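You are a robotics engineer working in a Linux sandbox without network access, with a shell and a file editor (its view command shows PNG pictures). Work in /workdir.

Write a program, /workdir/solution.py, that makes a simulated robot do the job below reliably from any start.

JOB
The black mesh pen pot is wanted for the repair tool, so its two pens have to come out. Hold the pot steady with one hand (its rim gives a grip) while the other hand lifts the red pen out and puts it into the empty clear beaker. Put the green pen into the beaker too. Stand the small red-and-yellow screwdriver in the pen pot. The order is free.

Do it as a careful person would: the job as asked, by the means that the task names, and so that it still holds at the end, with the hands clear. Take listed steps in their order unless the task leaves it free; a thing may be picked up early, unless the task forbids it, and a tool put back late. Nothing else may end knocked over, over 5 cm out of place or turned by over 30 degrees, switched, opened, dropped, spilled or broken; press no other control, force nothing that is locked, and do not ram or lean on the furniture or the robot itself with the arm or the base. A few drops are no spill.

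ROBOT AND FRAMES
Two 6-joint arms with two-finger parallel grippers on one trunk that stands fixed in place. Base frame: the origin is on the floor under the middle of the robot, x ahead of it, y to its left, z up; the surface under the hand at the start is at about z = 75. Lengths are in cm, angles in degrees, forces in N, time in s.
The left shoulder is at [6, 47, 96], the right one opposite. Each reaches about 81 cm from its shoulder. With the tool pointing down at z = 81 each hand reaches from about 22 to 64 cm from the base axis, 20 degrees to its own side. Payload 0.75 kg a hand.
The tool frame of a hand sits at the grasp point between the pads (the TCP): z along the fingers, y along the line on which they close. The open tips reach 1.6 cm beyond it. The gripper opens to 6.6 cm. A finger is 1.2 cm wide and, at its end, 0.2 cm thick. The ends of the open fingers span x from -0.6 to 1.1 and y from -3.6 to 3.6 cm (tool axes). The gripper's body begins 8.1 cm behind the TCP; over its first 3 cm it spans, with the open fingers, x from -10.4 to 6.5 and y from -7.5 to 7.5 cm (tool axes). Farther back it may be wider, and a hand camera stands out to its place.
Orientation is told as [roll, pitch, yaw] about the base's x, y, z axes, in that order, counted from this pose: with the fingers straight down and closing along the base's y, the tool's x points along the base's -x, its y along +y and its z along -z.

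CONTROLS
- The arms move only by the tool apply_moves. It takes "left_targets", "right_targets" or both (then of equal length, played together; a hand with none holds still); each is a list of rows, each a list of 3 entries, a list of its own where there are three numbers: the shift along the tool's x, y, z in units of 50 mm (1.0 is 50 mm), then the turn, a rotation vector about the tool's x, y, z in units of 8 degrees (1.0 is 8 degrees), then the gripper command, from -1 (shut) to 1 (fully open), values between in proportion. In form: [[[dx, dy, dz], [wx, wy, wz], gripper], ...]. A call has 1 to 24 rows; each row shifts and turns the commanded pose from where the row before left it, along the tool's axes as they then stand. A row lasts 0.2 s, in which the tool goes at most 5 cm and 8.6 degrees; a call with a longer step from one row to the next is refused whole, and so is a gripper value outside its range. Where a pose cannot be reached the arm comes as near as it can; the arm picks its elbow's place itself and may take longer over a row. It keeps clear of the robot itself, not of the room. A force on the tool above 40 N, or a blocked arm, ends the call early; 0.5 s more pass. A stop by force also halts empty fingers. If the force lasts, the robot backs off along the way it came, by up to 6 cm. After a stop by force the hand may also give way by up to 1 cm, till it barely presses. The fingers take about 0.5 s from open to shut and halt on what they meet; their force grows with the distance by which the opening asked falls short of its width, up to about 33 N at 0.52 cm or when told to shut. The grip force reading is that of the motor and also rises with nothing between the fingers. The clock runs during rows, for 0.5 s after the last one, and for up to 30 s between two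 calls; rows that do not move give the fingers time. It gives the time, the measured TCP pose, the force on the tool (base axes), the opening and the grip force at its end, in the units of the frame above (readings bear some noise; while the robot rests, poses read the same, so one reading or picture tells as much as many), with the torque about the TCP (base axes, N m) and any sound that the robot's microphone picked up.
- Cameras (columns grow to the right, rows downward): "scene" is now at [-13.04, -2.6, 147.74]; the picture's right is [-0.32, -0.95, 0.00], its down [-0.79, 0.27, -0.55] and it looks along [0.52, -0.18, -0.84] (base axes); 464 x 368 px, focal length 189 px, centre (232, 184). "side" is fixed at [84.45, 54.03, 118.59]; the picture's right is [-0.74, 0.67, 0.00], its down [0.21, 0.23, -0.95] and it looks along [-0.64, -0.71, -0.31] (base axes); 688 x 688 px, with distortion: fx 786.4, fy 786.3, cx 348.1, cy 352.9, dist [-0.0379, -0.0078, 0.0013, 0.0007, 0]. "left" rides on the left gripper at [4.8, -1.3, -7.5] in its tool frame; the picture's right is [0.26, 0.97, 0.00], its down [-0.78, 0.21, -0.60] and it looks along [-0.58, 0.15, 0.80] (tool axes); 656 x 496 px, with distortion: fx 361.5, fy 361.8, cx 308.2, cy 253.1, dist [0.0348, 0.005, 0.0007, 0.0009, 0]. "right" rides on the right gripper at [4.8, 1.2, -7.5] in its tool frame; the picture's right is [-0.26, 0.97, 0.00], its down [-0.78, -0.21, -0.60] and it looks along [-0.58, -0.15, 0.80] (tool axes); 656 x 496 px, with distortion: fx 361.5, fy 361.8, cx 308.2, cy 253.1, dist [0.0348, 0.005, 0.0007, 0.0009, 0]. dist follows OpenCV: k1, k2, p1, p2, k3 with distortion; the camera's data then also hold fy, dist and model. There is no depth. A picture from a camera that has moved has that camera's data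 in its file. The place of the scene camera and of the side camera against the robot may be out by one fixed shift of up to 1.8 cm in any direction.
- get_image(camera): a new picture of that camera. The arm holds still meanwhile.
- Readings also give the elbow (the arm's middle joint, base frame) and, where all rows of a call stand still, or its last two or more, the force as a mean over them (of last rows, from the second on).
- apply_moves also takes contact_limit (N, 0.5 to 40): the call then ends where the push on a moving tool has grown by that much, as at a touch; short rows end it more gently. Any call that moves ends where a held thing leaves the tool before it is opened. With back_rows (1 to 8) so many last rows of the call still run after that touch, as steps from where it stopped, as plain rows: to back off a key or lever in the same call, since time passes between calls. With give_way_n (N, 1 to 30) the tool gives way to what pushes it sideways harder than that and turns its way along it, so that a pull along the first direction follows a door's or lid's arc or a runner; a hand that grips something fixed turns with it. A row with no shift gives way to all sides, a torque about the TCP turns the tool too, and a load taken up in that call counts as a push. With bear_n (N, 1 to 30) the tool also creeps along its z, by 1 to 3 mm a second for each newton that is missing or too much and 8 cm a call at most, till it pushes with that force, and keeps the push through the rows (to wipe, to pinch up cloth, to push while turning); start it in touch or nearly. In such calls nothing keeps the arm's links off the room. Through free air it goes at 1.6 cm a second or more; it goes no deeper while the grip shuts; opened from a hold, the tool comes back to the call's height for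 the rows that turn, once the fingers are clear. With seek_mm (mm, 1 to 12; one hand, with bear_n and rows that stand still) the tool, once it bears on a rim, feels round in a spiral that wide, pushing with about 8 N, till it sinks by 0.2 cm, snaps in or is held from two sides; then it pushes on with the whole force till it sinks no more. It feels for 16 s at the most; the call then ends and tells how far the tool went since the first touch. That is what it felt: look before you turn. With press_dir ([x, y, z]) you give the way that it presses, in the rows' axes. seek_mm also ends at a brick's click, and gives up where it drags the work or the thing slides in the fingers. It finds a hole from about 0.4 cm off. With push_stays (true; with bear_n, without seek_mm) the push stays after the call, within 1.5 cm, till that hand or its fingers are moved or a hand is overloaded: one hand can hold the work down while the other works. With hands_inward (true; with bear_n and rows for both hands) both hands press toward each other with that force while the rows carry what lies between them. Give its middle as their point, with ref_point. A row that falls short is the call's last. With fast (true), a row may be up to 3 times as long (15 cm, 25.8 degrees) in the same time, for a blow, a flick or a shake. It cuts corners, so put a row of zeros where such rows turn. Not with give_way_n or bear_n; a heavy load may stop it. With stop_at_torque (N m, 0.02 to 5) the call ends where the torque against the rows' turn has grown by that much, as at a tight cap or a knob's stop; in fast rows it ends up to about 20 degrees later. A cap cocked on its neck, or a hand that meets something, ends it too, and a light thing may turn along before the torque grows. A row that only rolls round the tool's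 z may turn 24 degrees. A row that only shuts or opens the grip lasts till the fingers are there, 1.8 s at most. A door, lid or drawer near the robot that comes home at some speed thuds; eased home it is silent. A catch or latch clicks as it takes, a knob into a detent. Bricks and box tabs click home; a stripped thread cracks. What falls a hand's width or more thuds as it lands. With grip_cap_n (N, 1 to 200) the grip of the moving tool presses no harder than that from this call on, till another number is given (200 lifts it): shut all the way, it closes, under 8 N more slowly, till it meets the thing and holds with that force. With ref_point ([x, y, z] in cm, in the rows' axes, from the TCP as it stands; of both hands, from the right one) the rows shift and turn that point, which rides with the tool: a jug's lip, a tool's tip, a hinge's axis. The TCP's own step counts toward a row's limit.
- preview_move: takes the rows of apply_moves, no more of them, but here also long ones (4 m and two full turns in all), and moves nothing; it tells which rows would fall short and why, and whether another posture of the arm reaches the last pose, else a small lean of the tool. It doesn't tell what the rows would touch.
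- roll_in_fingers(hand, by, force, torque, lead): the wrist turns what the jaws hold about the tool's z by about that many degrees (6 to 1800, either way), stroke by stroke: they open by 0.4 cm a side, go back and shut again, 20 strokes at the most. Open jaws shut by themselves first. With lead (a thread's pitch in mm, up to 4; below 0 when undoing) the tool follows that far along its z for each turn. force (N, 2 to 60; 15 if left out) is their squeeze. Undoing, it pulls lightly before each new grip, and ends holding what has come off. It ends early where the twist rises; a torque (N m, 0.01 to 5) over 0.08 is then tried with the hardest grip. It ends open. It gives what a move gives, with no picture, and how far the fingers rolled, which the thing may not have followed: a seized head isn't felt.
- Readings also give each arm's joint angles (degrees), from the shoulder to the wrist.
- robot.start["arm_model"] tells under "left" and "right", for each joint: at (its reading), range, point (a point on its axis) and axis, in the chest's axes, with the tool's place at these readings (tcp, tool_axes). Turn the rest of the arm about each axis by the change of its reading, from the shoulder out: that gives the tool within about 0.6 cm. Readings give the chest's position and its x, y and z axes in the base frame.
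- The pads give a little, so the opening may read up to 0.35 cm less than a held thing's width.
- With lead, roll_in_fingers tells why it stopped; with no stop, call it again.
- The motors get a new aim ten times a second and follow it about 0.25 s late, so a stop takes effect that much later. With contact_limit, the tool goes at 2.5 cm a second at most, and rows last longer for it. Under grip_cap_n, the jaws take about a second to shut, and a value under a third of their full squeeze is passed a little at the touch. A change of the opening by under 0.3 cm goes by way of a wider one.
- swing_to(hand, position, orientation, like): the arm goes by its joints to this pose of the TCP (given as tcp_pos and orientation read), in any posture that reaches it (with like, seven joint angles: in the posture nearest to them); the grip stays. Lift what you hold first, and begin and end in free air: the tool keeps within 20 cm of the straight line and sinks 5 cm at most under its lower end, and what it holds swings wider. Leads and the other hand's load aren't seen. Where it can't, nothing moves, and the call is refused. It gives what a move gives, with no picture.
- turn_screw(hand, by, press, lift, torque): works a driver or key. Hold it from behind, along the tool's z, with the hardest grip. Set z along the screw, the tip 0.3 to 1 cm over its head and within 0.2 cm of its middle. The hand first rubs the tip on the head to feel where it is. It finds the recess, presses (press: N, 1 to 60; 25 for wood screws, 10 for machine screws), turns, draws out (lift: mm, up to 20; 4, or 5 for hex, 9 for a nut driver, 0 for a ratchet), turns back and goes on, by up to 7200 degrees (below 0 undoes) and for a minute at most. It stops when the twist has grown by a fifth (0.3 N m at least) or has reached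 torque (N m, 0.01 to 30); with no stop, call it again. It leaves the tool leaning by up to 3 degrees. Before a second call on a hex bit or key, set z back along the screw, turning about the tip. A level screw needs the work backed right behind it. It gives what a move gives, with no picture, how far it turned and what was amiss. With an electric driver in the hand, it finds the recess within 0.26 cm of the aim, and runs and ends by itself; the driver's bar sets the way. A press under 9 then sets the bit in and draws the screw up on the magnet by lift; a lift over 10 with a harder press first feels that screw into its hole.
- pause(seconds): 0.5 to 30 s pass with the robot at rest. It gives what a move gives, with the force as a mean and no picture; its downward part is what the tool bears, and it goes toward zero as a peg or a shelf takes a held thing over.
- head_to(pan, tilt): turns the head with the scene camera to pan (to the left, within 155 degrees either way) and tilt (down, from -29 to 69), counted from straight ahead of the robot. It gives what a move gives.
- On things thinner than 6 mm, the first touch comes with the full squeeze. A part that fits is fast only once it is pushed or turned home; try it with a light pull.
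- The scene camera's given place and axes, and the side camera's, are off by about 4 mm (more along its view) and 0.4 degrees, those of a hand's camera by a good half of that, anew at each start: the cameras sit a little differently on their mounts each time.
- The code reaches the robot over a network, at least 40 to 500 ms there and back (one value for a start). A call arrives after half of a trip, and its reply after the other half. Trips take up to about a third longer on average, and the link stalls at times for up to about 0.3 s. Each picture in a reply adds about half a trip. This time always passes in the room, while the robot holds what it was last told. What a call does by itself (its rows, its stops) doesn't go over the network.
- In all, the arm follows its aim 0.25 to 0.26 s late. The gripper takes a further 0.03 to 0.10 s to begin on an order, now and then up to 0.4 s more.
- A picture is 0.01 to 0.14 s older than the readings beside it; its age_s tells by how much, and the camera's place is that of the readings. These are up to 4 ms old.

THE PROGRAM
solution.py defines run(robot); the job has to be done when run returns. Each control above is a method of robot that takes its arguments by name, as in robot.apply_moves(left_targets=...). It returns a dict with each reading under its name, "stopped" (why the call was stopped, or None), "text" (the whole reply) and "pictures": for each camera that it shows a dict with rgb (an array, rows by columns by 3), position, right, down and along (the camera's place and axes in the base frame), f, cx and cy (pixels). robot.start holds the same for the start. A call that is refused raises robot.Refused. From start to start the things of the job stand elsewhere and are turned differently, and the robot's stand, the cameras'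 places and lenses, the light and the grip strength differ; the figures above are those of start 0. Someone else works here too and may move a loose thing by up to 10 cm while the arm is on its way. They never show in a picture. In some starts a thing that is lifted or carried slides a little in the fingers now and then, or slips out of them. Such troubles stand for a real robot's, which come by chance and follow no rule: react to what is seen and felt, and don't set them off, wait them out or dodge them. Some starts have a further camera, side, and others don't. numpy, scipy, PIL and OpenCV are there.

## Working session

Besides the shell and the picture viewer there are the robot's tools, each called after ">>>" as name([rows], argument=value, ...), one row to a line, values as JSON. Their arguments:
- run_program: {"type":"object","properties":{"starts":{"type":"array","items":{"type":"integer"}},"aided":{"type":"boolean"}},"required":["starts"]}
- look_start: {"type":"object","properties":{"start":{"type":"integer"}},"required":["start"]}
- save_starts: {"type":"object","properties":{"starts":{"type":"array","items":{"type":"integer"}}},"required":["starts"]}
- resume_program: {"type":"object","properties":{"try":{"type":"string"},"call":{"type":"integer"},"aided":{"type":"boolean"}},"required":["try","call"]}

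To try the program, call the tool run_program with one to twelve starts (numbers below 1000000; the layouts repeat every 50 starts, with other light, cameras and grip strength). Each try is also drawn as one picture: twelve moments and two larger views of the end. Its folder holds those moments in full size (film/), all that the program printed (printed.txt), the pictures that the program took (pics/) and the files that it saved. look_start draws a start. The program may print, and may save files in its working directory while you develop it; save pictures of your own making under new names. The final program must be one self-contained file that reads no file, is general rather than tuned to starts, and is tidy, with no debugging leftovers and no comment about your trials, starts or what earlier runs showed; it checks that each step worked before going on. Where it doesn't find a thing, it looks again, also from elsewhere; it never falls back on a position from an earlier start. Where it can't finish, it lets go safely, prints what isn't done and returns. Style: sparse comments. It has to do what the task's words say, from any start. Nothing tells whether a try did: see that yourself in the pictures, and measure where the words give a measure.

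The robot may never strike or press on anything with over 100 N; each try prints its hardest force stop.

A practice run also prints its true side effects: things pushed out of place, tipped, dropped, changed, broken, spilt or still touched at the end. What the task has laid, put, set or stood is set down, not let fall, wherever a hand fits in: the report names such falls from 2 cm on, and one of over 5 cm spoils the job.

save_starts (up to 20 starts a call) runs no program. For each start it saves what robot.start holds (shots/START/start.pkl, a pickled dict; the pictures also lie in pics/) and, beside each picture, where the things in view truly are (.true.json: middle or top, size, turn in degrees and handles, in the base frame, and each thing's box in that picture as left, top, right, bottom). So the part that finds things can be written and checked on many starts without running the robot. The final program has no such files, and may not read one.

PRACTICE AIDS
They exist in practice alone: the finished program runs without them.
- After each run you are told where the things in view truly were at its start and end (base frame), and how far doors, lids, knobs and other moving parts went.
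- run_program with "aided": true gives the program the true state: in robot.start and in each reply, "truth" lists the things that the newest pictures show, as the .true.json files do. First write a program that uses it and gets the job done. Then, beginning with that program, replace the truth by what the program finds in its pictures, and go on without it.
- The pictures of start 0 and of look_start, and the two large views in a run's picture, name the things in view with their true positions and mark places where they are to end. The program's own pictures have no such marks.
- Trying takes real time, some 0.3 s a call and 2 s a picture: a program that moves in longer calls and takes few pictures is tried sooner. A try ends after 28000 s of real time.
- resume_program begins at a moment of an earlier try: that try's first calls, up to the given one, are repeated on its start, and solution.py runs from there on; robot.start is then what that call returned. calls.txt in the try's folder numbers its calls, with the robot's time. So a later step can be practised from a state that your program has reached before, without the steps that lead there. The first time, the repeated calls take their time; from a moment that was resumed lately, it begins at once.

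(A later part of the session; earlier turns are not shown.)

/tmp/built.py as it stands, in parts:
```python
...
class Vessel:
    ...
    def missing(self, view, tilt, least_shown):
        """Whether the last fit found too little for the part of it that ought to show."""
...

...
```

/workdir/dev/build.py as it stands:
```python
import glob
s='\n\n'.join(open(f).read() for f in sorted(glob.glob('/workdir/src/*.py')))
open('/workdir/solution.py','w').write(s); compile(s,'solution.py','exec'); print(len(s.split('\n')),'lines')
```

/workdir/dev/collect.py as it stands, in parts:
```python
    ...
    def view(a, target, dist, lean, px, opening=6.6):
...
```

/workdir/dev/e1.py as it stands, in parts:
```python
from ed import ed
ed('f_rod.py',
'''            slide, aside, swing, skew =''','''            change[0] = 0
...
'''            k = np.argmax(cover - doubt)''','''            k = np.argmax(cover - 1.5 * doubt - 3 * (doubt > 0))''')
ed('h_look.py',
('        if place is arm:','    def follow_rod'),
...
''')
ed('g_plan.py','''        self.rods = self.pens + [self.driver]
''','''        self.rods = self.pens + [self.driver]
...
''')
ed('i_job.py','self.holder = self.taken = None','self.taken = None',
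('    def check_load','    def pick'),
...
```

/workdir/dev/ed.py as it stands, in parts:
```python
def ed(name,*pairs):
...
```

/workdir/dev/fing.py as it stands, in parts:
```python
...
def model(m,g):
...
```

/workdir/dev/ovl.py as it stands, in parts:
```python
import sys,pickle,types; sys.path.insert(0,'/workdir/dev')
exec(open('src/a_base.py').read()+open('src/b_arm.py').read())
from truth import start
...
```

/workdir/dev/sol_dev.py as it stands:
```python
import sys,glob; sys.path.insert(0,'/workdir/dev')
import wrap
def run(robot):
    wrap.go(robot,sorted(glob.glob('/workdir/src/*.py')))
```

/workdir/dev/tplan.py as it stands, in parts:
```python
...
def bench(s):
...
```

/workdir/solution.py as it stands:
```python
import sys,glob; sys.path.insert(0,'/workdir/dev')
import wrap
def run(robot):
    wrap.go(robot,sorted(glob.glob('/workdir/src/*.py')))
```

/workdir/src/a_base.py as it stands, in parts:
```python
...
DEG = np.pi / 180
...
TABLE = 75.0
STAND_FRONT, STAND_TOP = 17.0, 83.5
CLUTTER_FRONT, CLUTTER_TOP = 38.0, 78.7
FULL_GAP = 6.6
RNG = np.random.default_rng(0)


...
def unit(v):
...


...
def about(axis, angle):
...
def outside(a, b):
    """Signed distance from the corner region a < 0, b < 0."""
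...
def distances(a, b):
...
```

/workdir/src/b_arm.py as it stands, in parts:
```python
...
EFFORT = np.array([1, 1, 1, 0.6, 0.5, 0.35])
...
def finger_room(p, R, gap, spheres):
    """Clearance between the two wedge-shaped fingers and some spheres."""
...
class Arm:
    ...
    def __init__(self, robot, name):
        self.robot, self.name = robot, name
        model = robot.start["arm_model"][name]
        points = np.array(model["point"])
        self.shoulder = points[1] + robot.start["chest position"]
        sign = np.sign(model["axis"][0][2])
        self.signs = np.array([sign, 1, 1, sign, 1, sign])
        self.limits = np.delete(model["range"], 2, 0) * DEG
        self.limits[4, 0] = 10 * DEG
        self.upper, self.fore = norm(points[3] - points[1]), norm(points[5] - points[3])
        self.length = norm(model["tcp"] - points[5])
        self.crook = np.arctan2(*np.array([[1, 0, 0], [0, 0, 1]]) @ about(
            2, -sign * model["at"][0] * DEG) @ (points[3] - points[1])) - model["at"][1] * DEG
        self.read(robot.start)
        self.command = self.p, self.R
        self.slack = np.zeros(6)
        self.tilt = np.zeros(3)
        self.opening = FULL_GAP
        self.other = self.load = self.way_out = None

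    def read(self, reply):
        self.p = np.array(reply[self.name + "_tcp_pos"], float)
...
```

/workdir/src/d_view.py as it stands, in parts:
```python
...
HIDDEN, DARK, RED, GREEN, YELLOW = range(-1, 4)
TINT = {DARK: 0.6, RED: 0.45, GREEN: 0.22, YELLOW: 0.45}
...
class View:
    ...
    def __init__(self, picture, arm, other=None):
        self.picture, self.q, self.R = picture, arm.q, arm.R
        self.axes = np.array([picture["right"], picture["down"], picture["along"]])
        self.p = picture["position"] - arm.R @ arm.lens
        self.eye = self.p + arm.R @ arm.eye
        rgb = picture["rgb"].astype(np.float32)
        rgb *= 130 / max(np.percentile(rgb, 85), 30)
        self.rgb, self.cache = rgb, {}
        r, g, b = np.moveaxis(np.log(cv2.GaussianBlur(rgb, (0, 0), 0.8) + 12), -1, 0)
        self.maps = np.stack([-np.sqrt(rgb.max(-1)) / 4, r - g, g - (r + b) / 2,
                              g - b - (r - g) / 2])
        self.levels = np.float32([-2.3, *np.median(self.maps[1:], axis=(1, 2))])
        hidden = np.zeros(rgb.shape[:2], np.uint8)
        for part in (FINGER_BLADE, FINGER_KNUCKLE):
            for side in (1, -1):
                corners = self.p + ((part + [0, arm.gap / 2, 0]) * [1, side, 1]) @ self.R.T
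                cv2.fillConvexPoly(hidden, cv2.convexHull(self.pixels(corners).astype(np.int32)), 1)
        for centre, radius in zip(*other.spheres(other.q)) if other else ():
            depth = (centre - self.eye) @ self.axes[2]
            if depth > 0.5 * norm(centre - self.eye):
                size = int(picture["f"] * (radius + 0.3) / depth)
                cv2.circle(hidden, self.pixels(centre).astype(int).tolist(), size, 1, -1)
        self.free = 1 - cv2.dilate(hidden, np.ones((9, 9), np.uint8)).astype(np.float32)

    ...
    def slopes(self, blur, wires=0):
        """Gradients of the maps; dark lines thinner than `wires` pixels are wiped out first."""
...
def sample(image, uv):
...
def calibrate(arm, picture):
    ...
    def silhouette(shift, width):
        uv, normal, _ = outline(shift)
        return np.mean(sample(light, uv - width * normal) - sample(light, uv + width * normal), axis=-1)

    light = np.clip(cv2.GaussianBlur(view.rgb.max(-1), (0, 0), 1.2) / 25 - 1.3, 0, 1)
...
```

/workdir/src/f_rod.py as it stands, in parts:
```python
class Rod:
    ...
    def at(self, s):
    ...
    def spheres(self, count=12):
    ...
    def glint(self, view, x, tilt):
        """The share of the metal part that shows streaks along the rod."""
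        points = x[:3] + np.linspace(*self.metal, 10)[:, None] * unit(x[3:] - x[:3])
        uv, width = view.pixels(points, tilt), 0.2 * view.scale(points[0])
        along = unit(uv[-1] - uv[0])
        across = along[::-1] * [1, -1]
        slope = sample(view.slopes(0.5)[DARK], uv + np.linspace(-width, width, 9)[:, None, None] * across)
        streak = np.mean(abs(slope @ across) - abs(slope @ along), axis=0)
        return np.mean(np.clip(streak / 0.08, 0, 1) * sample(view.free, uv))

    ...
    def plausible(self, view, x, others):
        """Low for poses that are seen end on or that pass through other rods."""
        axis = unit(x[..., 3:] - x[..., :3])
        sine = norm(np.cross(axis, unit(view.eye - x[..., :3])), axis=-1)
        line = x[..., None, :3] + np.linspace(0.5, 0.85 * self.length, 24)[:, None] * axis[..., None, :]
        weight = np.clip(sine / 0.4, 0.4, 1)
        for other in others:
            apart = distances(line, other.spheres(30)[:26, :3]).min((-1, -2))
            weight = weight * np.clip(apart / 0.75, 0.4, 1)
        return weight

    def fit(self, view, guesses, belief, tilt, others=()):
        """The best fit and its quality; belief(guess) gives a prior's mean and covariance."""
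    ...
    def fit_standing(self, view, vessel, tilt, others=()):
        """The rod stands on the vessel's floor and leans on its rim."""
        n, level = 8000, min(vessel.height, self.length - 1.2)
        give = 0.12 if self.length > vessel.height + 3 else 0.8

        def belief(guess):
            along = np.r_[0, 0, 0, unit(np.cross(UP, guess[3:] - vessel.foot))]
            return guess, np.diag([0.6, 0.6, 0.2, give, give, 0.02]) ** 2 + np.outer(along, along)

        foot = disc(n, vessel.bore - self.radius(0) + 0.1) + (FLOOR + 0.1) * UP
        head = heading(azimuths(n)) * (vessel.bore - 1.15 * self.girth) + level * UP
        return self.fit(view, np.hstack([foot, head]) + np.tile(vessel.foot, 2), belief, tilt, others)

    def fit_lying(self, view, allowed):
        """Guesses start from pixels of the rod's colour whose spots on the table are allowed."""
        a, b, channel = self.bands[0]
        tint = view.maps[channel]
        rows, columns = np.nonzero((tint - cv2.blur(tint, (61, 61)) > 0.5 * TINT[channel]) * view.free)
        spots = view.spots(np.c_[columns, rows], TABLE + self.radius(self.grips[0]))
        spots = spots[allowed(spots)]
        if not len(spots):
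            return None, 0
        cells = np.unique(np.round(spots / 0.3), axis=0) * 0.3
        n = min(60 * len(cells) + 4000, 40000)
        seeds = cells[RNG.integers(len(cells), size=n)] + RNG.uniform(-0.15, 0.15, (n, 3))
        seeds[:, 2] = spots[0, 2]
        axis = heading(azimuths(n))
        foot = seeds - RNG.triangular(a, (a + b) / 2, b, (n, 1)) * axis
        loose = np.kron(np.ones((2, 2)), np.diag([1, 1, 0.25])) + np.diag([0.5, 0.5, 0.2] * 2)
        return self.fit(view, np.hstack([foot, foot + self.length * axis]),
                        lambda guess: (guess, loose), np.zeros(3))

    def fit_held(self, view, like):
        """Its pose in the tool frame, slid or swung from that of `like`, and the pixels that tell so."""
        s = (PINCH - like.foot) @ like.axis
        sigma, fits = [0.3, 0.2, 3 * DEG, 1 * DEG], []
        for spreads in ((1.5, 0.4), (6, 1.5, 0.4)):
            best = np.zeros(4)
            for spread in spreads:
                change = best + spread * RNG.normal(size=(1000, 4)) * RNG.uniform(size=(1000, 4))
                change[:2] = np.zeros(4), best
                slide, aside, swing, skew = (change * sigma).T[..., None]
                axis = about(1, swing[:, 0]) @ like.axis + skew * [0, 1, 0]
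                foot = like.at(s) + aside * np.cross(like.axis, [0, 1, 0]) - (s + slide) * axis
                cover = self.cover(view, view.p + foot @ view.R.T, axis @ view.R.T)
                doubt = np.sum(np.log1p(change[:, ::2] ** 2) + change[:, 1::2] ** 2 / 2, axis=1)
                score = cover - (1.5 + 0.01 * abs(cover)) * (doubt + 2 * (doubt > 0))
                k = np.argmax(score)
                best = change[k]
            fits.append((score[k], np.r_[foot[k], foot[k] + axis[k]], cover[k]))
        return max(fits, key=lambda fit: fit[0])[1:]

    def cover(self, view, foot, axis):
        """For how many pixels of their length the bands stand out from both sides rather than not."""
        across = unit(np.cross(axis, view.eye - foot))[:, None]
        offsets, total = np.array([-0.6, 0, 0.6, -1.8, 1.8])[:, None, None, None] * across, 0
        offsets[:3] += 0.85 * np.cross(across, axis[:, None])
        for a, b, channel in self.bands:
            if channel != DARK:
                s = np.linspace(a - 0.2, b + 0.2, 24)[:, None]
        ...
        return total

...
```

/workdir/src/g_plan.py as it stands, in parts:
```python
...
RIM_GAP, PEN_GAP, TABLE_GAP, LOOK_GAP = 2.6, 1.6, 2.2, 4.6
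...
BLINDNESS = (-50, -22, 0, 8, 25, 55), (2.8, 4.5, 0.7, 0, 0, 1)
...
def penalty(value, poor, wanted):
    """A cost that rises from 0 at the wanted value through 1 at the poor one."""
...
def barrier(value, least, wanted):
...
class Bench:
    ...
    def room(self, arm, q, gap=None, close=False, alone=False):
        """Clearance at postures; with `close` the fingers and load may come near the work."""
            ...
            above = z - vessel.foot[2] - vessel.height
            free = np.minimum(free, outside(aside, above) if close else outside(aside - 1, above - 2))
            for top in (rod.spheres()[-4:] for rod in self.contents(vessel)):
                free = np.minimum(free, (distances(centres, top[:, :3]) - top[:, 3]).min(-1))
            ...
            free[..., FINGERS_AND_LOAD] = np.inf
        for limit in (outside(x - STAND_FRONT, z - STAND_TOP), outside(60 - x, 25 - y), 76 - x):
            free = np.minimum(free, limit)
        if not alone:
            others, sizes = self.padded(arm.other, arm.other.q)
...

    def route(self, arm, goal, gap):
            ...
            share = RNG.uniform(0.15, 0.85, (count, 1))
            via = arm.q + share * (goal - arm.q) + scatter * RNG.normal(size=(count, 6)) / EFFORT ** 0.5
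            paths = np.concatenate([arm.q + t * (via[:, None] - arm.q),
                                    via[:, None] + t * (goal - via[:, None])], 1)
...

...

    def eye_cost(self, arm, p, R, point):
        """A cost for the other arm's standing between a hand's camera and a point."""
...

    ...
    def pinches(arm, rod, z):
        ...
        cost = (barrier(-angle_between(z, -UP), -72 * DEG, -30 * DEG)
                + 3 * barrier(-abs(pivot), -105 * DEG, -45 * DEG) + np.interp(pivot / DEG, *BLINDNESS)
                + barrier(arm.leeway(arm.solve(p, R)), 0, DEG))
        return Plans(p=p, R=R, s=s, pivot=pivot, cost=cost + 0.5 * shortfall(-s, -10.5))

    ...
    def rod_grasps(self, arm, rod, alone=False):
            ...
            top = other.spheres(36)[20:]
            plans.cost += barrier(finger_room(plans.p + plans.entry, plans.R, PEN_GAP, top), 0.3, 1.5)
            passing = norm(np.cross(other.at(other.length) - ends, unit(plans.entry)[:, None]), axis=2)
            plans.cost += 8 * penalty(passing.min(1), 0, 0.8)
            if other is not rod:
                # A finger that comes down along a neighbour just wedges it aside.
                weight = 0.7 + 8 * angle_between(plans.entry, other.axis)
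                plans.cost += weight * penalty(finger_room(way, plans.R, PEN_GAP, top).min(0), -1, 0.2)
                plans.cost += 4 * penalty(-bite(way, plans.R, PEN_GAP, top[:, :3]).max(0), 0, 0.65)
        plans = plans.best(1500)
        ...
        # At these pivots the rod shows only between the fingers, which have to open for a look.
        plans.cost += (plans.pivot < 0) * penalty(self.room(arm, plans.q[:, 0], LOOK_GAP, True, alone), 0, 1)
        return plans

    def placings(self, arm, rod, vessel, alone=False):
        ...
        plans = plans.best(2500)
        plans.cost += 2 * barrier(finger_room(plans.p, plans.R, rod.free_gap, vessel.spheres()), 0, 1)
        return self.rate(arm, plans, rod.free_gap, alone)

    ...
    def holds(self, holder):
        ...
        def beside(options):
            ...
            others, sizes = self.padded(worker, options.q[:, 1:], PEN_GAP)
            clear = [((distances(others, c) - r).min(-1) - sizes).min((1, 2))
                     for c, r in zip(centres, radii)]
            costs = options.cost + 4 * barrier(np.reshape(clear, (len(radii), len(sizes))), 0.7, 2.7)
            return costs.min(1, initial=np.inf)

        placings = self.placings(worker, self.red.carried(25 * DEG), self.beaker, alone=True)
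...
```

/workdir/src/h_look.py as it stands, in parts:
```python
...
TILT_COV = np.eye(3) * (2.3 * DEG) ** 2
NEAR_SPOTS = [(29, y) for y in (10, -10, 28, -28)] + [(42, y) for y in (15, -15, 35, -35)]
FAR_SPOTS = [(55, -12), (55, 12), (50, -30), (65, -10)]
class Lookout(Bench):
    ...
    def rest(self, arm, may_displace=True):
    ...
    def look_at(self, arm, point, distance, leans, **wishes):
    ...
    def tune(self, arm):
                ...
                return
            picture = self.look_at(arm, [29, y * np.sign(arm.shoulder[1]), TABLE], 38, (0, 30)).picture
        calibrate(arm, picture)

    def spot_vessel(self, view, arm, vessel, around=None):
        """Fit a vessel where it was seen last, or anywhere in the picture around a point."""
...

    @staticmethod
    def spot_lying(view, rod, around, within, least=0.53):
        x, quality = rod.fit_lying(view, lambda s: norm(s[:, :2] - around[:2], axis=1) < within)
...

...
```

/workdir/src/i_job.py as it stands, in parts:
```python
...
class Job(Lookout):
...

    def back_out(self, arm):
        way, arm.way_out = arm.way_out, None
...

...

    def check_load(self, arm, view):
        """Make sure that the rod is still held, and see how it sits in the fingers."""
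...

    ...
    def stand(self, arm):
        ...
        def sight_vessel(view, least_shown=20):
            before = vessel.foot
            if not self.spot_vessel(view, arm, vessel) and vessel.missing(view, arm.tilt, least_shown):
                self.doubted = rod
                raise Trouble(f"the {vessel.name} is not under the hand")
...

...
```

```bash
cd /workdir/dev; python - <<'E'
from ed import ed
ed('a_base.py','''CLUTTER_FRONT, CLUTTER_TOP = 38.0, 78.7
''','''CLUTTER_FRONT, CLUTTER_TOP = 38.0, 78.7
# Tall things stand along the back of the bench and in its far left corner.
BACK, CORNER_X, CORNER_Y = 76.0, 60.0, 25.0
''')
ed('b_arm.py','''        self.signs = np.array([sign, 1, 1, sign, 1, sign])
''','','''        sign = np.sign(model["axis"][0][2])
''','','''        self.crook = np.arctan2(*np.array([[1, 0, 0], [0, 0, 1]]) @ about(
            2, -sign * model["at"][0] * DEG) @ (points[3] - points[1])) - model["at"][1] * DEG
''','''        waist = np.sign(model["axis"][0][2]) * model["at"][0] * DEG
        out, _, up = about(2, -waist) @ (points[3] - points[1])
        self.crook = np.arctan2(out, up) - model["at"][1] * DEG
''','''        self.other = self.load = self.way_out = None
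''','''        self.other = self.load = self.way_out = None
        self.lens = self.eye = self.sight = None
''')
ed('d_view.py','self.picture, self.q, self.R = picture, arm.q, arm.R','self.picture, self.R = picture, arm.R',
'''        return np.mean(sample(light, uv - width * normal) - sample(light, uv + width * normal), axis=-1)
''','''        return (sample(light, uv - width * normal) - sample(light, uv + width * normal)).mean(-1)
''')
ed('f_rod.py','''        slope = sample(view.slopes(0.5)[DARK], uv + np.linspace(-width, width, 9)[:, None, None] * across)
''','''        probes = uv + np.linspace(-width, width, 9)[:, None, None] * across
        slope = sample(view.slopes(0.5)[DARK], probes)
''','''        line = x[..., None, :3] + np.linspace(0.5, 0.85 * self.length, 24)[:, None] * axis[..., None, :]
''','''        s = np.linspace(0.5, 0.85 * self.length, 24)[:, None]
        line = x[..., None, :3] + s * axis[..., None, :]
''','''        return self.fit(view, np.hstack([foot, head]) + np.tile(vessel.foot, 2), belief, tilt, others)
''','''        guesses = np.hstack([vessel.foot + foot, vessel.foot + head])
        return self.fit(view, guesses, belief, tilt, others)
''','''        tint = view.maps[channel]
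        rows, columns = np.nonzero((tint - cv2.blur(tint, (61, 61)) > 0.5 * TINT[channel]) * view.free)
''','''        tint = view.maps[channel] - cv2.blur(view.maps[channel], (61, 61))
        rows, columns = np.nonzero((tint > 0.5 * TINT[channel]) * view.free)
''','"""Its pose in the tool frame, slid or swung from that of `like`, and the pixels that tell so."""','"""Its pose in the tool frame, slid or swung from that of `like`, and its cover there."""',
'"""For how many pixels of their length the bands stand out from both sides rather than not."""','"""The length in pixels over which the bands stand out from both sides, less the rest."""')
ed('g_plan.py','''            free = np.minimum(free, outside(aside, above) if close else outside(aside - 1, above - 2))
''','''            berth = 0 if close else 1
            free = np.minimum(free, outside(aside - berth, above - 2 * berth))
''','''        for limit in (outside(x - STAND_FRONT, z - STAND_TOP), outside(60 - x, 25 - y), 76 - x):
            free = np.minimum(free, limit)
''','''        free = np.minimum.reduce([free, outside(x - STAND_FRONT, z - STAND_TOP),
                                  outside(CORNER_X - x, CORNER_Y - y), BACK - x])
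''','''            via = arm.q + share * (goal - arm.q) + scatter * RNG.normal(size=(count, 6)) / EFFORT ** 0.5
''','''            detour = scatter * RNG.normal(size=(count, 6)) / EFFORT ** 0.5
            via = arm.q + share * (goal - arm.q) + detour
''','''                + 3 * barrier(-abs(pivot), -105 * DEG, -45 * DEG) + np.interp(pivot / DEG, *BLINDNESS)
''','''                + 3 * barrier(-abs(pivot), -105 * DEG, -45 * DEG)
                + np.interp(pivot / DEG, *BLINDNESS)
''','''            plans.cost += barrier(finger_room(plans.p + plans.entry, plans.R, PEN_GAP, top), 0.3, 1.5)
            passing = norm(np.cross(other.at(other.length) - ends, unit(plans.entry)[:, None]), axis=2)
            plans.cost += 8 * penalty(passing.min(1), 0, 0.8)
''','''            over = finger_room(plans.p + plans.entry, plans.R, PEN_GAP, top)
            past = np.cross(other.at(other.length) - ends, unit(plans.entry)[:, None])
            plans.cost += barrier(over, 0.3, 1.5) + 8 * penalty(norm(past, axis=2).min(1), 0, 0.8)
''','''                plans.cost += weight * penalty(finger_room(way, plans.R, PEN_GAP, top).min(0), -1, 0.2)
''','''                beside = finger_room(way, plans.R, PEN_GAP, top).min(0)
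                plans.cost += weight * penalty(beside, -1, 0.2)
''','''        plans.cost += (plans.pivot < 0) * penalty(self.room(arm, plans.q[:, 0], LOOK_GAP, True, alone), 0, 1)
''','''        opened = self.room(arm, plans.q[:, 0], LOOK_GAP, True, alone)
        plans.cost += (plans.pivot < 0) * penalty(opened, 0, 1)
''','''        plans.cost += 2 * barrier(finger_room(plans.p, plans.R, rod.free_gap, vessel.spheres()), 0, 1)
''','''        over_rim = finger_room(plans.p, plans.R, rod.free_gap, vessel.spheres())
        plans.cost += 2 * barrier(over_rim, 0, 1)
''','''            clear = [((distances(others, c) - r).min(-1) - sizes).min((1, 2))
                     for c, r in zip(centres, radii)]
            costs = options.cost + 4 * barrier(np.reshape(clear, (len(radii), len(sizes))), 0.7, 2.7)
            return costs.min(1, initial=np.inf)
''','''            clear = np.reshape([((distances(others, c) - r).min(-1) - sizes).min((1, 2))
                                for c, r in zip(centres, radii)], (len(radii), len(sizes)))
            return (options.cost + 4 * barrier(clear, 0.7, 2.7)).min(1, initial=np.inf)
''','    def eye_cost(self, arm','    @staticmethod\n    def eye_cost(arm')
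ed('h_look.py','''            picture = self.look_at(arm, [29, y * np.sign(arm.shoulder[1]), TABLE], 38, (0, 30)).picture
''','''            ground = [29, y * np.sign(arm.shoulder[1]), TABLE]
            picture = self.look_at(arm, ground, 38, (0, 30)).picture
''','''NEAR_SPOTS =''','''# Where the hand cameras are aimed in a search of the bench.
NEAR_SPOTS =''')
ed('i_job.py','''            if not self.spot_vessel(view, arm, vessel) and vessel.missing(view, arm.tilt, least_shown):
''','''            seen = self.spot_vessel(view, arm, vessel)
            if not seen and vessel.missing(view, arm.tilt, least_shown):
''','    def back_out(self, arm):','    @staticmethod\n    def back_out(arm):','    def check_load(self, arm, view):','    @staticmethod\n    def check_load(arm, view):')
E
cd ..; awk 'length>100 {print FILENAME":"FNR": "$0}' src/*.py; python dev/build.py; grep -n -E "open\(|import |pickle|start[0-9]" solution.py
```

```text
1549 lines
6:from copy import copy
8:import cv2
9:import numpy as np
10:from numpy.linalg import norm
11:from scipy.linalg import block_diag
12:from scipy.spatial.transform import Rotation
```

>>> run_program(starts=[102,103,104,105])

```text
start 102: the program ran to its end; ended at 290 s after 148 calls; force stops 0; side effects: none; picture: runs/031_start102/film.png
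truly, at the start (base frame, cm): pen pot middle [26.9, -8.3, 79.9], turned 139.0 degrees; pen middle [26.9, -7.2, 81.4], turned 139.0 degrees; beaker top [31.4, 7.1, 75.4], turned -81.0 degrees; pen middle [25.7, -8.6, 81.4], turned 136.0 degrees; red screwdriver middle [58.1, -17.2, 75.7], turned -151.0 degrees; pen pot top [26.9, -8.3, 75.4], turned 139.0 degrees; lab beaker middle [31.4, 7.3, 79.7], turned -81.0 degrees; thumb stick middle [47.6, -7.0, 78.2], turned to -0.0 degrees (shut 0.0, open 20.0); thumb stick middle [53.7, -3.9, 78.3], turned to -0.0 degrees (shut 0.0, open 20.0); pair of tweezers middle [48.2, -24.9, 75.5], turned -134.0 degrees; tweezer leg middle [47.8, -26.1, 75.5], turned to -0.0 degrees (shut 0.0, open 4.0); ribbon cable middle [50.4, -9.3, 77.7], turned to 0.1 degrees (shut 0.0, open 50.0); opened gamepad middle [51.6, -6.6, 76.6], turned -90.0 degrees; worn battery pack middle [46.8, -9.4, 75.3], turned -34.0 degrees; ribbon loop middle [52.1, -10.3, 78.1], turned to -0.0 degrees (shut 0.0, open 50.0); swivel cap middle [52.9, -20.1, 75.8], turned to -0.0 degrees (shut 0.0, open 360.0)
truly, at the end (base frame, cm): pen pot middle [26.5, -8.0, 79.9], turned 141.0 degrees; pen middle [29.9, 6.2, 82.1], turned -139.0 degrees; beaker top [31.4, 7.1, 75.4], turned -82.0 degrees; pen middle [30.3, 7.3, 81.6], turned -149.0 degrees; red screwdriver middle [27.0, -8.3, 79.9], turned 165.0 degrees; pen pot top [26.5, -8.0, 75.4], turned 141.0 degrees; cordless soldering iron middle [47.8, 36.7, 76.2], turned -90.0 degrees; pair of tweezers middle [48.2, -24.9, 75.5], turned -134.0 degrees; tweezer leg middle [47.8, -26.1, 75.5], turned to -0.0 degrees (shut 0.0, open 4.0); soldering tray middle [51.5, 36.0, 75.7], turned -90.0 degrees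; green circuit board middle [54.2, 31.0, 75.6], turned -90.0 degrees; inner frame middle [54.3, -24.3, 75.7], turned -123.0 degrees; swivel cap middle [23.7, -7.4, 84.7], turned to 1.1 degrees (shut 0.0, open 360.0); flex contact pad middle [54.6, -12.6, 78.3], turned to 1.5 degrees (shut 0.0, open 50.0); lab beaker middle [31.4, 7.3, 79.7], turned -82.0 degrees; ribbon loop middle [52.1, -10.3, 78.1], turned to -0.0 degrees (shut 0.0, open 50.0)
truly, parts that move: thumb stick turns from 0 (shut) to 20 (open) degrees: -0 at the start, -0 to -0 on the way, -0 at the end; thumb stick turns from 0 (shut) to 20 (open) degrees: -0 at the start, -0 to -0 on the way, -0 at the end; tweezer leg turns from 0 (shut) to 4 (open) degrees: -0 at the start, -0 to -0 on the way, -0 at the end; ribbon cable turns from 0 (shut) to 50 (open) degrees: 0.1 at the start, 0.1 to 0.1 on the way, 0.1 at the end; ribbon loop turns from 0 (shut) to 50 (open) degrees: -0 at the start, -0 to -0 on the way, -0 at the end; swivel cap turns from 0 (shut) to 360 (open) degrees: -0 at the start, -0 to 1.1 on the way, 1.1 at the end; flex tail turns from 0 (shut) to 50 (open) degrees: -0 at the start, -0 to -0 on the way, -0 at the end; flex contact pad turns from 0 (shut) to 50 (open) degrees: 1.5 at the start, 1.5 to 1.5 on the way, 1.5 at the end
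Done: both pens are in the beaker and the screwdriver stands in the pen pot.

start 103: the program ran to its end; ended at 280 s after 139 calls; force stops 0; side effects: none; picture: runs/031_start103/film.png
truly, at the start (base frame, cm): pen pot middle [25.4, -11.0, 79.9], turned 116.0 degrees; pen middle [25.8, -10.0, 81.4], turned 117.0 degrees; beaker top [34.0, 25.3, 75.4], turned 177.0 degrees; pen middle [24.2, -10.8, 81.4], turned 113.0 degrees; red screwdriver middle [53.1, -12.2, 75.7], turned -151.0 degrees; pen pot top [25.4, -11.0, 75.4], turned 116.0 degrees; thumb stick middle [42.6, -2.0, 78.2], turned to -0.0 degrees (shut 0.0, open 20.0); lab beaker middle [34.2, 25.3, 79.7], turned 177.0 degrees; ribbon cable middle [45.4, -4.3, 77.7], turned to 0.1 degrees (shut 0.0, open 50.0); thumb stick middle [48.7, 1.1, 78.3], turned to -0.0 degrees (shut 0.0, open 20.0); worn battery pack middle [41.8, -4.4, 75.3], turned -34.0 degrees; opened gamepad middle [46.6, -1.7, 76.6], turned -90.0 degrees; ribbon loop middle [47.1, -5.3, 78.1], turned to -0.0 degrees (shut 0.0, open 50.0); pair of tweezers middle [43.2, -19.9, 75.5], turned -134.0 degrees; tweezer leg middle [42.8, -21.1, 75.5], turned to -0.0 degrees (shut 0.0, open 4.0); flex contact pad middle [49.6, -7.7, 78.3], turned to 1.5 degrees (shut 0.0, open 50.0)
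truly, at the end (base frame, cm): pen pot middle [25.4, -11.2, 79.9], turned 113.0 degrees; pen middle [34.8, 24.7, 81.5], turned -70.0 degrees; beaker top [34.0, 25.3, 75.4], turned 177.0 degrees; pen middle [33.7, 23.7, 82.0], turned -54.0 degrees; red screwdriver middle [25.5, -10.4, 80.2], turned 118.0 degrees; pen pot top [25.4, -11.2, 75.4], turned 113.0 degrees; lab beaker middle [34.2, 25.3, 79.7], turned 177.0 degrees; cordless soldering iron middle [42.8, 41.7, 76.2], turned -90.0 degrees; soldering tray middle [46.5, 41.0, 75.7], turned -90.0 degrees; green circuit board middle [49.2, 36.0, 75.6], turned -90.0 degrees; tweezer leg middle [42.8, -21.1, 75.5], turned to -0.0 degrees (shut 0.0, open 4.0); pair of tweezers middle [43.2, -19.9, 75.5], turned -134.0 degrees; swivel cap middle [24.3, -8.0, 85.5], turned to 1.1 degrees (shut 0.0, open 360.0); inner frame middle [49.3, -19.3, 75.7], turned -123.0 degrees; test key middle [58.7, -47.4, 76.8], slid to -0.0 (shut 0.0, open 0.2); red circuit board middle [41.5, -57.0, 75.3], turned -90.0 degrees
truly, parts that move: thumb stick turns from 0 (shut) to 20 (open) degrees: -0 at the start, -0 to -0 on the way, -0 at the end; ribbon cable turns from 0 (shut) to 50 (open) degrees: 0.1 at the start, 0.1 to 0.1 on the way, 0.1 at the end; thumb stick turns from 0 (shut) to 20 (open) degrees: -0 at the start, -0 to -0 on the way, -0 at the end; ribbon loop turns from 0 (shut) to 50 (open) degrees: -0 at the start, -0 to -0 on the way, -0 at the end; tweezer leg turns from 0 (shut) to 4 (open) degrees: -0 at the start, -0 to -0 on the way, -0 at the end; flex contact pad turns from 0 (shut) to 50 (open) degrees: 1.5 at the start, 1.5 to 1.5 on the way, 1.5 at the end; flex tail turns from 0 (shut) to 50 (open)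 degrees: -0 at the start, -0 to -0 on the way, -0 at the end; iron's power key slides from 0 (shut) to 2 (open) mm: -0 at the start, -0 to -0 on the way, -0 at the end
Done: both pens are in the beaker and the screwdriver stands in the pen pot.

start 104: the program ran to its end; ended at 407 s after 190 calls; force stops 0; side effects: trigger right tipped; home button tipped; trigger right was pushed out of place; picture: runs/031_start104/film.png
truly, at the start (base frame, cm): pen pot middle [26.8, -6.3, 79.9], turned -83.0 degrees; pen middle [26.1, -7.2, 81.4], turned -82.0 degrees; beaker top [30.6, 15.4, 75.4], turned -26.0 degrees; pen middle [27.9, -6.9, 81.4], turned -86.0 degrees; red screwdriver middle [53.1, -12.2, 75.7], turned -151.0 degrees; pen pot top [26.8, -6.3, 75.4], turned -83.0 degrees; lab beaker middle [30.4, 15.5, 79.7], turned -26.0 degrees; thumb stick middle [42.6, -2.0, 78.2], turned to -0.0 degrees (shut 0.0, open 20.0); pair of tweezers middle [43.2, -19.9, 75.5], turned -134.0 degrees; tweezer leg middle [42.8, -21.1, 75.5], turned to -0.0 degrees (shut 0.0, open 4.0); ribbon cable middle [45.4, -4.3, 77.7], turned to 0.1 degrees (shut 0.0, open 50.0); ribbon loop middle [47.1, -5.3, 78.1], turned to -0.0 degrees (shut 0.0, open 50.0); thumb stick middle [48.7, 1.1, 78.3], turned to -0.0 degrees (shut 0.0, open 20.0); swivel cap middle [47.9, -15.1, 75.8], turned to -0.0 degrees (shut 0.0, open 360.0); flex contact pad middle [49.6, -7.7, 78.3], turned to 1.5 degrees (shut 0.0, open 50.0); worn battery pack middle [41.8, -4.4, 75.3], turned -34.0 degrees
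truly, at the end (base frame, cm): pen pot middle [27.4, -6.2, 79.9], turned -78.0 degrees; pen middle [31.9, 14.2, 81.9], turned -95.0 degrees; beaker top [30.6, 15.4, 75.4], turned -26.0 degrees; pen middle [30.6, 14.5, 81.5], turned -85.0 degrees; red screwdriver middle [27.4, -6.2, 80.1], turned 126.0 degrees; pen pot top [27.4, -6.2, 75.4], turned -78.0 degrees; cordless soldering iron middle [42.8, 41.7, 76.2], turned -90.0 degrees; soldering tray middle [46.5, 41.0, 75.7], turned -90.0 degrees; green circuit board middle [49.2, 36.0, 75.6], turned -90.0 degrees; tweezer leg middle [42.8, -21.1, 75.5], turned to -0.0 degrees (shut 0.0, open 4.0); pair of tweezers middle [43.2, -19.9, 75.5], turned -134.0 degrees; lab beaker middle [30.4, 15.5, 79.7], turned -26.0 degrees; inner frame middle [49.3, -19.4, 75.7], turned -123.0 degrees; test key middle [58.7, -47.4, 76.8], slid to -0.0 (shut 0.0, open 0.2); red circuit board middle [41.5, -57.0, 75.3], turned -90.0 degrees; swivel cap middle [25.7, -3.8, 85.2], turned to 3.2 degrees (shut 0.0, open 360.0)
truly, parts that move: thumb stick turns from 0 (shut) to 20 (open) degrees: -0 at the start, -0 to -0 on the way, -0 at the end; tweezer leg turns from 0 (shut) to 4 (open) degrees: -0 at the start, -0 to -0 on the way, -0 at the end; ribbon cable turns from 0 (shut) to 50 (open) degrees: 0.1 at the start, 0.1 to 0.1 on the way, 0.1 at the end; ribbon loop turns from 0 (shut) to 50 (open) degrees: -0 at the start, -0 to -0 on the way, -0 at the end; thumb stick turns from 0 (shut) to 20 (open) degrees: -0 at the start, -0 to -0 on the way, -0 at the end; swivel cap turns from 0 (shut) to 360 (open) degrees: -0 at the start, -0 to 3.2 on the way, 3.2 at the end; flex contact pad turns from 0 (shut) to 50 (open) degrees: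 1.5 at the start, 1.5 to 1.6 on the way, 1.6 at the end; flex tail turns from 0 (shut) to 50 (open) degrees: -0 at the start, -0 to -0 on the way, -0 at the end
Setback: the green pen is not where it was.
Setback: something is in the way of the right hand.
Setback: the fingers missed the red pen.
Done: both pens are in the beaker and the screwdriver stands in the pen pot.

start 105: the program ran to its end; ended at 303 s after 137 calls; force stops 0; side effects: none; picture: runs/031_start105/film.png
truly, at the start (base frame, cm): pen pot middle [29.5, -9.6, 79.9], turned 17.0 degrees; pen middle [30.5, -10.2, 81.4], turned 17.0 degrees; beaker top [37.6, 17.2, 75.4], turned 92.0 degrees; pen middle [29.9, -8.5, 81.4], turned 14.0 degrees; red screwdriver middle [58.1, -12.2, 75.7], turned -151.0 degrees; pen pot top [29.5, -9.6, 75.4], turned 17.0 degrees; lab beaker middle [37.6, 17.0, 79.7], turned 92.0 degrees; thumb stick middle [47.6, -2.0, 78.2], turned to -0.0 degrees (shut 0.0, open 20.0); worn battery pack middle [46.8, -4.4, 75.3], turned -34.0 degrees; ribbon cable middle [50.4, -4.3, 77.7], turned to 0.1 degrees (shut 0.0, open 50.0); thumb stick middle [53.7, 1.1, 78.3], turned to -0.0 degrees (shut 0.0, open 20.0); opened gamepad middle [51.6, -1.7, 76.6], turned -90.0 degrees; pair of tweezers middle [48.2, -19.9, 75.5], turned -134.0 degrees; tweezer leg middle [47.8, -21.1, 75.5], turned to -0.0 degrees (shut 0.0, open 4.0); ribbon loop middle [52.1, -5.3, 78.1], turned to -0.0 degrees (shut 0.0, open 50.0); flex tail middle [57.3, -2.4, 78.4], turned to -0.0 degrees (shut 0.0, open 50.0)
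truly, at the end (base frame, cm): pen pot middle [29.9, -9.9, 79.9], turned 12.0 degrees; pen middle [37.0, 15.8, 81.8], turned -106.0 degrees; beaker top [37.6, 17.2, 75.4], turned 92.0 degrees; pen middle [37.4, 16.8, 81.8], turned -105.0 degrees; red screwdriver middle [30.0, -10.2, 80.1], turned -161.0 degrees; swivel cap middle [27.2, -11.1, 85.2], turned to 1.2 degrees (shut 0.0, open 360.0); cordless soldering iron middle [47.8, 41.7, 76.2], turned -90.0 degrees; lab beaker middle [37.6, 17.0, 79.7], turned 92.0 degrees; soldering tray middle [51.5, 41.0, 75.7], turned -90.0 degrees; tweezer leg middle [47.8, -21.1, 75.5], turned to -0.0 degrees (shut 0.0, open 4.0); pair of tweezers middle [48.2, -19.9, 75.5], turned -134.0 degrees; green circuit board middle [54.2, 36.0, 75.6], turned -90.0 degrees; inner frame middle [54.3, -19.3, 75.7], turned -123.0 degrees; red circuit board middle [46.5, -57.0, 75.3], turned -90.0 degrees; kitchen scale tare button middle [47.4, 61.5, 76.9], slid to -0.0 (shut 0.0, open 0.2)
truly, parts that move: thumb stick turns from 0 (shut) to 20 (open) degrees: -0 at the start, -0 to -0 on the way, -0 at the end; ribbon cable turns from 0 (shut) to 50 (open) degrees: 0.1 at the start, 0.1 to 0.1 on the way, 0.1 at the end; thumb stick turns from 0 (shut) to 20 (open) degrees: -0 at the start, -0 to -0 on the way, -0 at the end; tweezer leg turns from 0 (shut) to 4 (open) degrees: -0 at the start, -0 to -0 on the way, -0 at the end; ribbon loop turns from 0 (shut) to 50 (open) degrees: -0 at the start, -0 to -0 on the way, -0 at the end; flex tail turns from 0 (shut) to 50 (open) degrees: -0 at the start, -0 to -0 on the way, -0 at the end; iron's power key slides from 0 (shut) to 2 (open) mm: -0 at the start, -0 to -0 on the way, -0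 at the end; swivel cap turns from 0 (shut) to 360 (open) degrees: -0 at the start, -0.4 to 1.2 on the way, 1.2 at the end
Setback: the green pen is not where it was.
Done: both pens are in the beaker and the screwdriver stands in the pen pot.
```

```bash
cd /workdir; ls runs/031_start104 runs/031_start104/film; tail -52 runs/031_start104/calls.txt | cut -c1-200 | head -36; ls runs/031_start104/pics | tail -14 | tr '\n' ' '; cp dev/sol_dev.py solution.py
```

```text
runs/031_start104:
calls.txt
film
film.png
pics
printed.txt
solution.py

runs/031_start104/film:
00_0s.png
01_19s.png
02_62s.png
03_80s.png
04_117s.png
05_145s.png
06_163s.png
07_206s.png
08_251s.png
09_296s.png
10_353s.png
11_407s.png
139 297.8 s apply_moves
140 299.8 s apply_moves
141 301.7 s apply_moves
142 303.7 s apply_moves
143 308.9 s apply_moves
144 313.4 s apply_moves
145 313.4 s get_image
146 319.2 s apply_moves
147 320.4 s apply_moves
148 323.2 s apply_moves
149 323.2 s get_image
150 325.6 s apply_moves
151 325.7 s get_image
152 334.3 s apply_moves
153 337.0 s apply_moves
154 337.1 s get_image
155 338.5 s apply_moves
156 338.5 s get_image
157 340.0 s apply_moves
158 340.0 s get_image
159 342.0 s apply_moves
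160 342.1 s get_image
161 343.5 s apply_moves
162 345.6 s apply_moves
163 347.0 s apply_moves
164 348.4 s apply_moves
165 349.7 s apply_moves
166 351.1 s apply_moves
167 352.9 s apply_moves
168 356.9 s apply_moves
169 359.0 s apply_moves
170 359.1 s get_image
171 364.6 s apply_moves
172 364.6 s get_image
173 369.7 s apply_moves
174 369.7 s get_image
188_right.json 188_right.png 199_right.json 199_right.png 201_right.json 201_right.png 203_right.json 203_right.png 206_right.json 206_right.png 209_right.json 209_right.png 219_right.json 219_right.png 
```

>>> run_program(starts=[104], aided=true)

```text
start 104: the program ran to its end; ended at 342 s after 164 calls; force stops 0; side effects: none; picture: runs/032_start104/film.png
truly, at the start (base frame, cm): pen pot middle [26.8, -6.3, 79.9], turned -83.0 degrees; pen middle [26.1, -7.2, 81.4], turned -82.0 degrees; beaker top [30.6, 15.4, 75.4], turned -26.0 degrees; pen middle [27.9, -6.9, 81.4], turned -86.0 degrees; red screwdriver middle [53.1, -12.2, 75.7], turned -151.0 degrees; pen pot top [26.8, -6.3, 75.4], turned -83.0 degrees; lab beaker middle [30.4, 15.5, 79.7], turned -26.0 degrees; thumb stick middle [42.6, -2.0, 78.2], turned to -0.0 degrees (shut 0.0, open 20.0); pair of tweezers middle [43.2, -19.9, 75.5], turned -134.0 degrees; tweezer leg middle [42.8, -21.1, 75.5], turned to -0.0 degrees (shut 0.0, open 4.0); ribbon cable middle [45.4, -4.3, 77.7], turned to 0.1 degrees (shut 0.0, open 50.0); ribbon loop middle [47.1, -5.3, 78.1], turned to -0.0 degrees (shut 0.0, open 50.0); thumb stick middle [48.7, 1.1, 78.3], turned to -0.0 degrees (shut 0.0, open 20.0); swivel cap middle [47.9, -15.1, 75.8], turned to -0.0 degrees (shut 0.0, open 360.0); flex contact pad middle [49.6, -7.7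, 78.3], turned to 1.5 degrees (shut 0.0, open 50.0); worn battery pack middle [41.8, -4.4, 75.3], turned -34.0 degrees
truly, at the end (base frame, cm): pen pot middle [27.5, -6.3, 79.9], turned -74.0 degrees; pen middle [30.0, 14.7, 81.5], turned -106.0 degrees; beaker top [30.6, 15.4, 75.4], turned -26.0 degrees; pen middle [31.0, 14.5, 81.7], turned -112.0 degrees; red screwdriver middle [28.0, -6.6, 79.8], turned 155.0 degrees; pen pot top [27.5, -6.3, 75.4], turned -74.0 degrees; cordless soldering iron middle [42.8, 41.7, 76.2], turned -90.0 degrees; soldering tray middle [46.5, 41.0, 75.7], turned -90.0 degrees; green circuit board middle [49.2, 36.0, 75.6], turned -90.0 degrees; tweezer leg middle [42.8, -21.1, 75.5], turned to -0.0 degrees (shut 0.0, open 4.0); pair of tweezers middle [43.2, -19.9, 75.5], turned -134.0 degrees; lab beaker middle [30.4, 15.5, 79.7], turned -26.0 degrees; inner frame middle [49.3, -19.4, 75.7], turned -123.0 degrees; test key middle [58.7, -47.4, 76.8], slid to -0.0 (shut 0.0, open 0.2); red circuit board middle [41.5, -57.0, 75.3], turned -90.0 degrees; swivel cap middle [25.0, -5.2, 84.8], turned to -1.2 degrees (shut 0.0, open 360.0)
truly, parts that move: thumb stick turns from 0 (shut) to 20 (open) degrees: -0 at the start, -0 to -0 on the way, -0 at the end; tweezer leg turns from 0 (shut) to 4 (open) degrees: -0 at the start, -0 to -0 on the way, -0 at the end; ribbon cable turns from 0 (shut) to 50 (open) degrees: 0.1 at the start, 0.1 to 0.1 on the way, 0.1 at the end; ribbon loop turns from 0 (shut) to 50 (open) degrees: -0 at the start, -0 to -0 on the way, -0 at the end; thumb stick turns from 0 (shut) to 20 (open) degrees: -0 at the start, -0 to -0 on the way, -0 at the end; swivel cap turns from 0 (shut) to 360 (open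) degrees: -0 at the start, -1.2 to -0 on the way, -1.2 at the end; flex contact pad turns from 0 (shut) to 50 (open) degrees: 1.5 at the start, 1.5 to 1.6 on the way, 1.6 at the end; flex tail turns from 0 (shut) to 50 (open) degrees: -0 at the start, -0 to -0 on the way, -0 at the end
164 Done: both pens are in the beaker and the screwdriver stands in the pen pot.
```

```bash
cd /workdir; ls; ls runs/031_start104; sed -n 145,175p runs/031_start104/calls.txt | cut -c1-330; cat runs/031_start104/printed.txt | tail -30
```

```text
dev
pics
runs
shots
solution.py
src
start0
calls.txt
film
film.png
pics
printed.txt
solution.py
145 313.4 s get_image
146 319.2 s apply_moves
147 320.4 s apply_moves
148 323.2 s apply_moves
149 323.2 s get_image
150 325.6 s apply_moves
151 325.7 s get_image
152 334.3 s apply_moves
153 337.0 s apply_moves
154 337.1 s get_image
155 338.5 s apply_moves
156 338.5 s get_image
157 340.0 s apply_moves
158 340.0 s get_image
159 342.0 s apply_moves
160 342.1 s get_image
161 343.5 s apply_moves
162 345.6 s apply_moves
163 347.0 s apply_moves
164 348.4 s apply_moves
165 349.7 s apply_moves
166 351.1 s apply_moves
167 352.9 s apply_moves
168 356.9 s apply_moves
169 359.0 s apply_moves
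170 359.1 s get_image
171 364.6 s apply_moves
172 364.6 s get_image
173 369.7 s apply_moves
174 369.7 s get_image
175 376.4 s apply_moves
Setback: the green pen is not where it was.
Setback: something is in the way of the right hand.
Setback: the fingers missed the red pen.
Done: both pens are in the beaker and the screwdriver stands in the pen pot.
```

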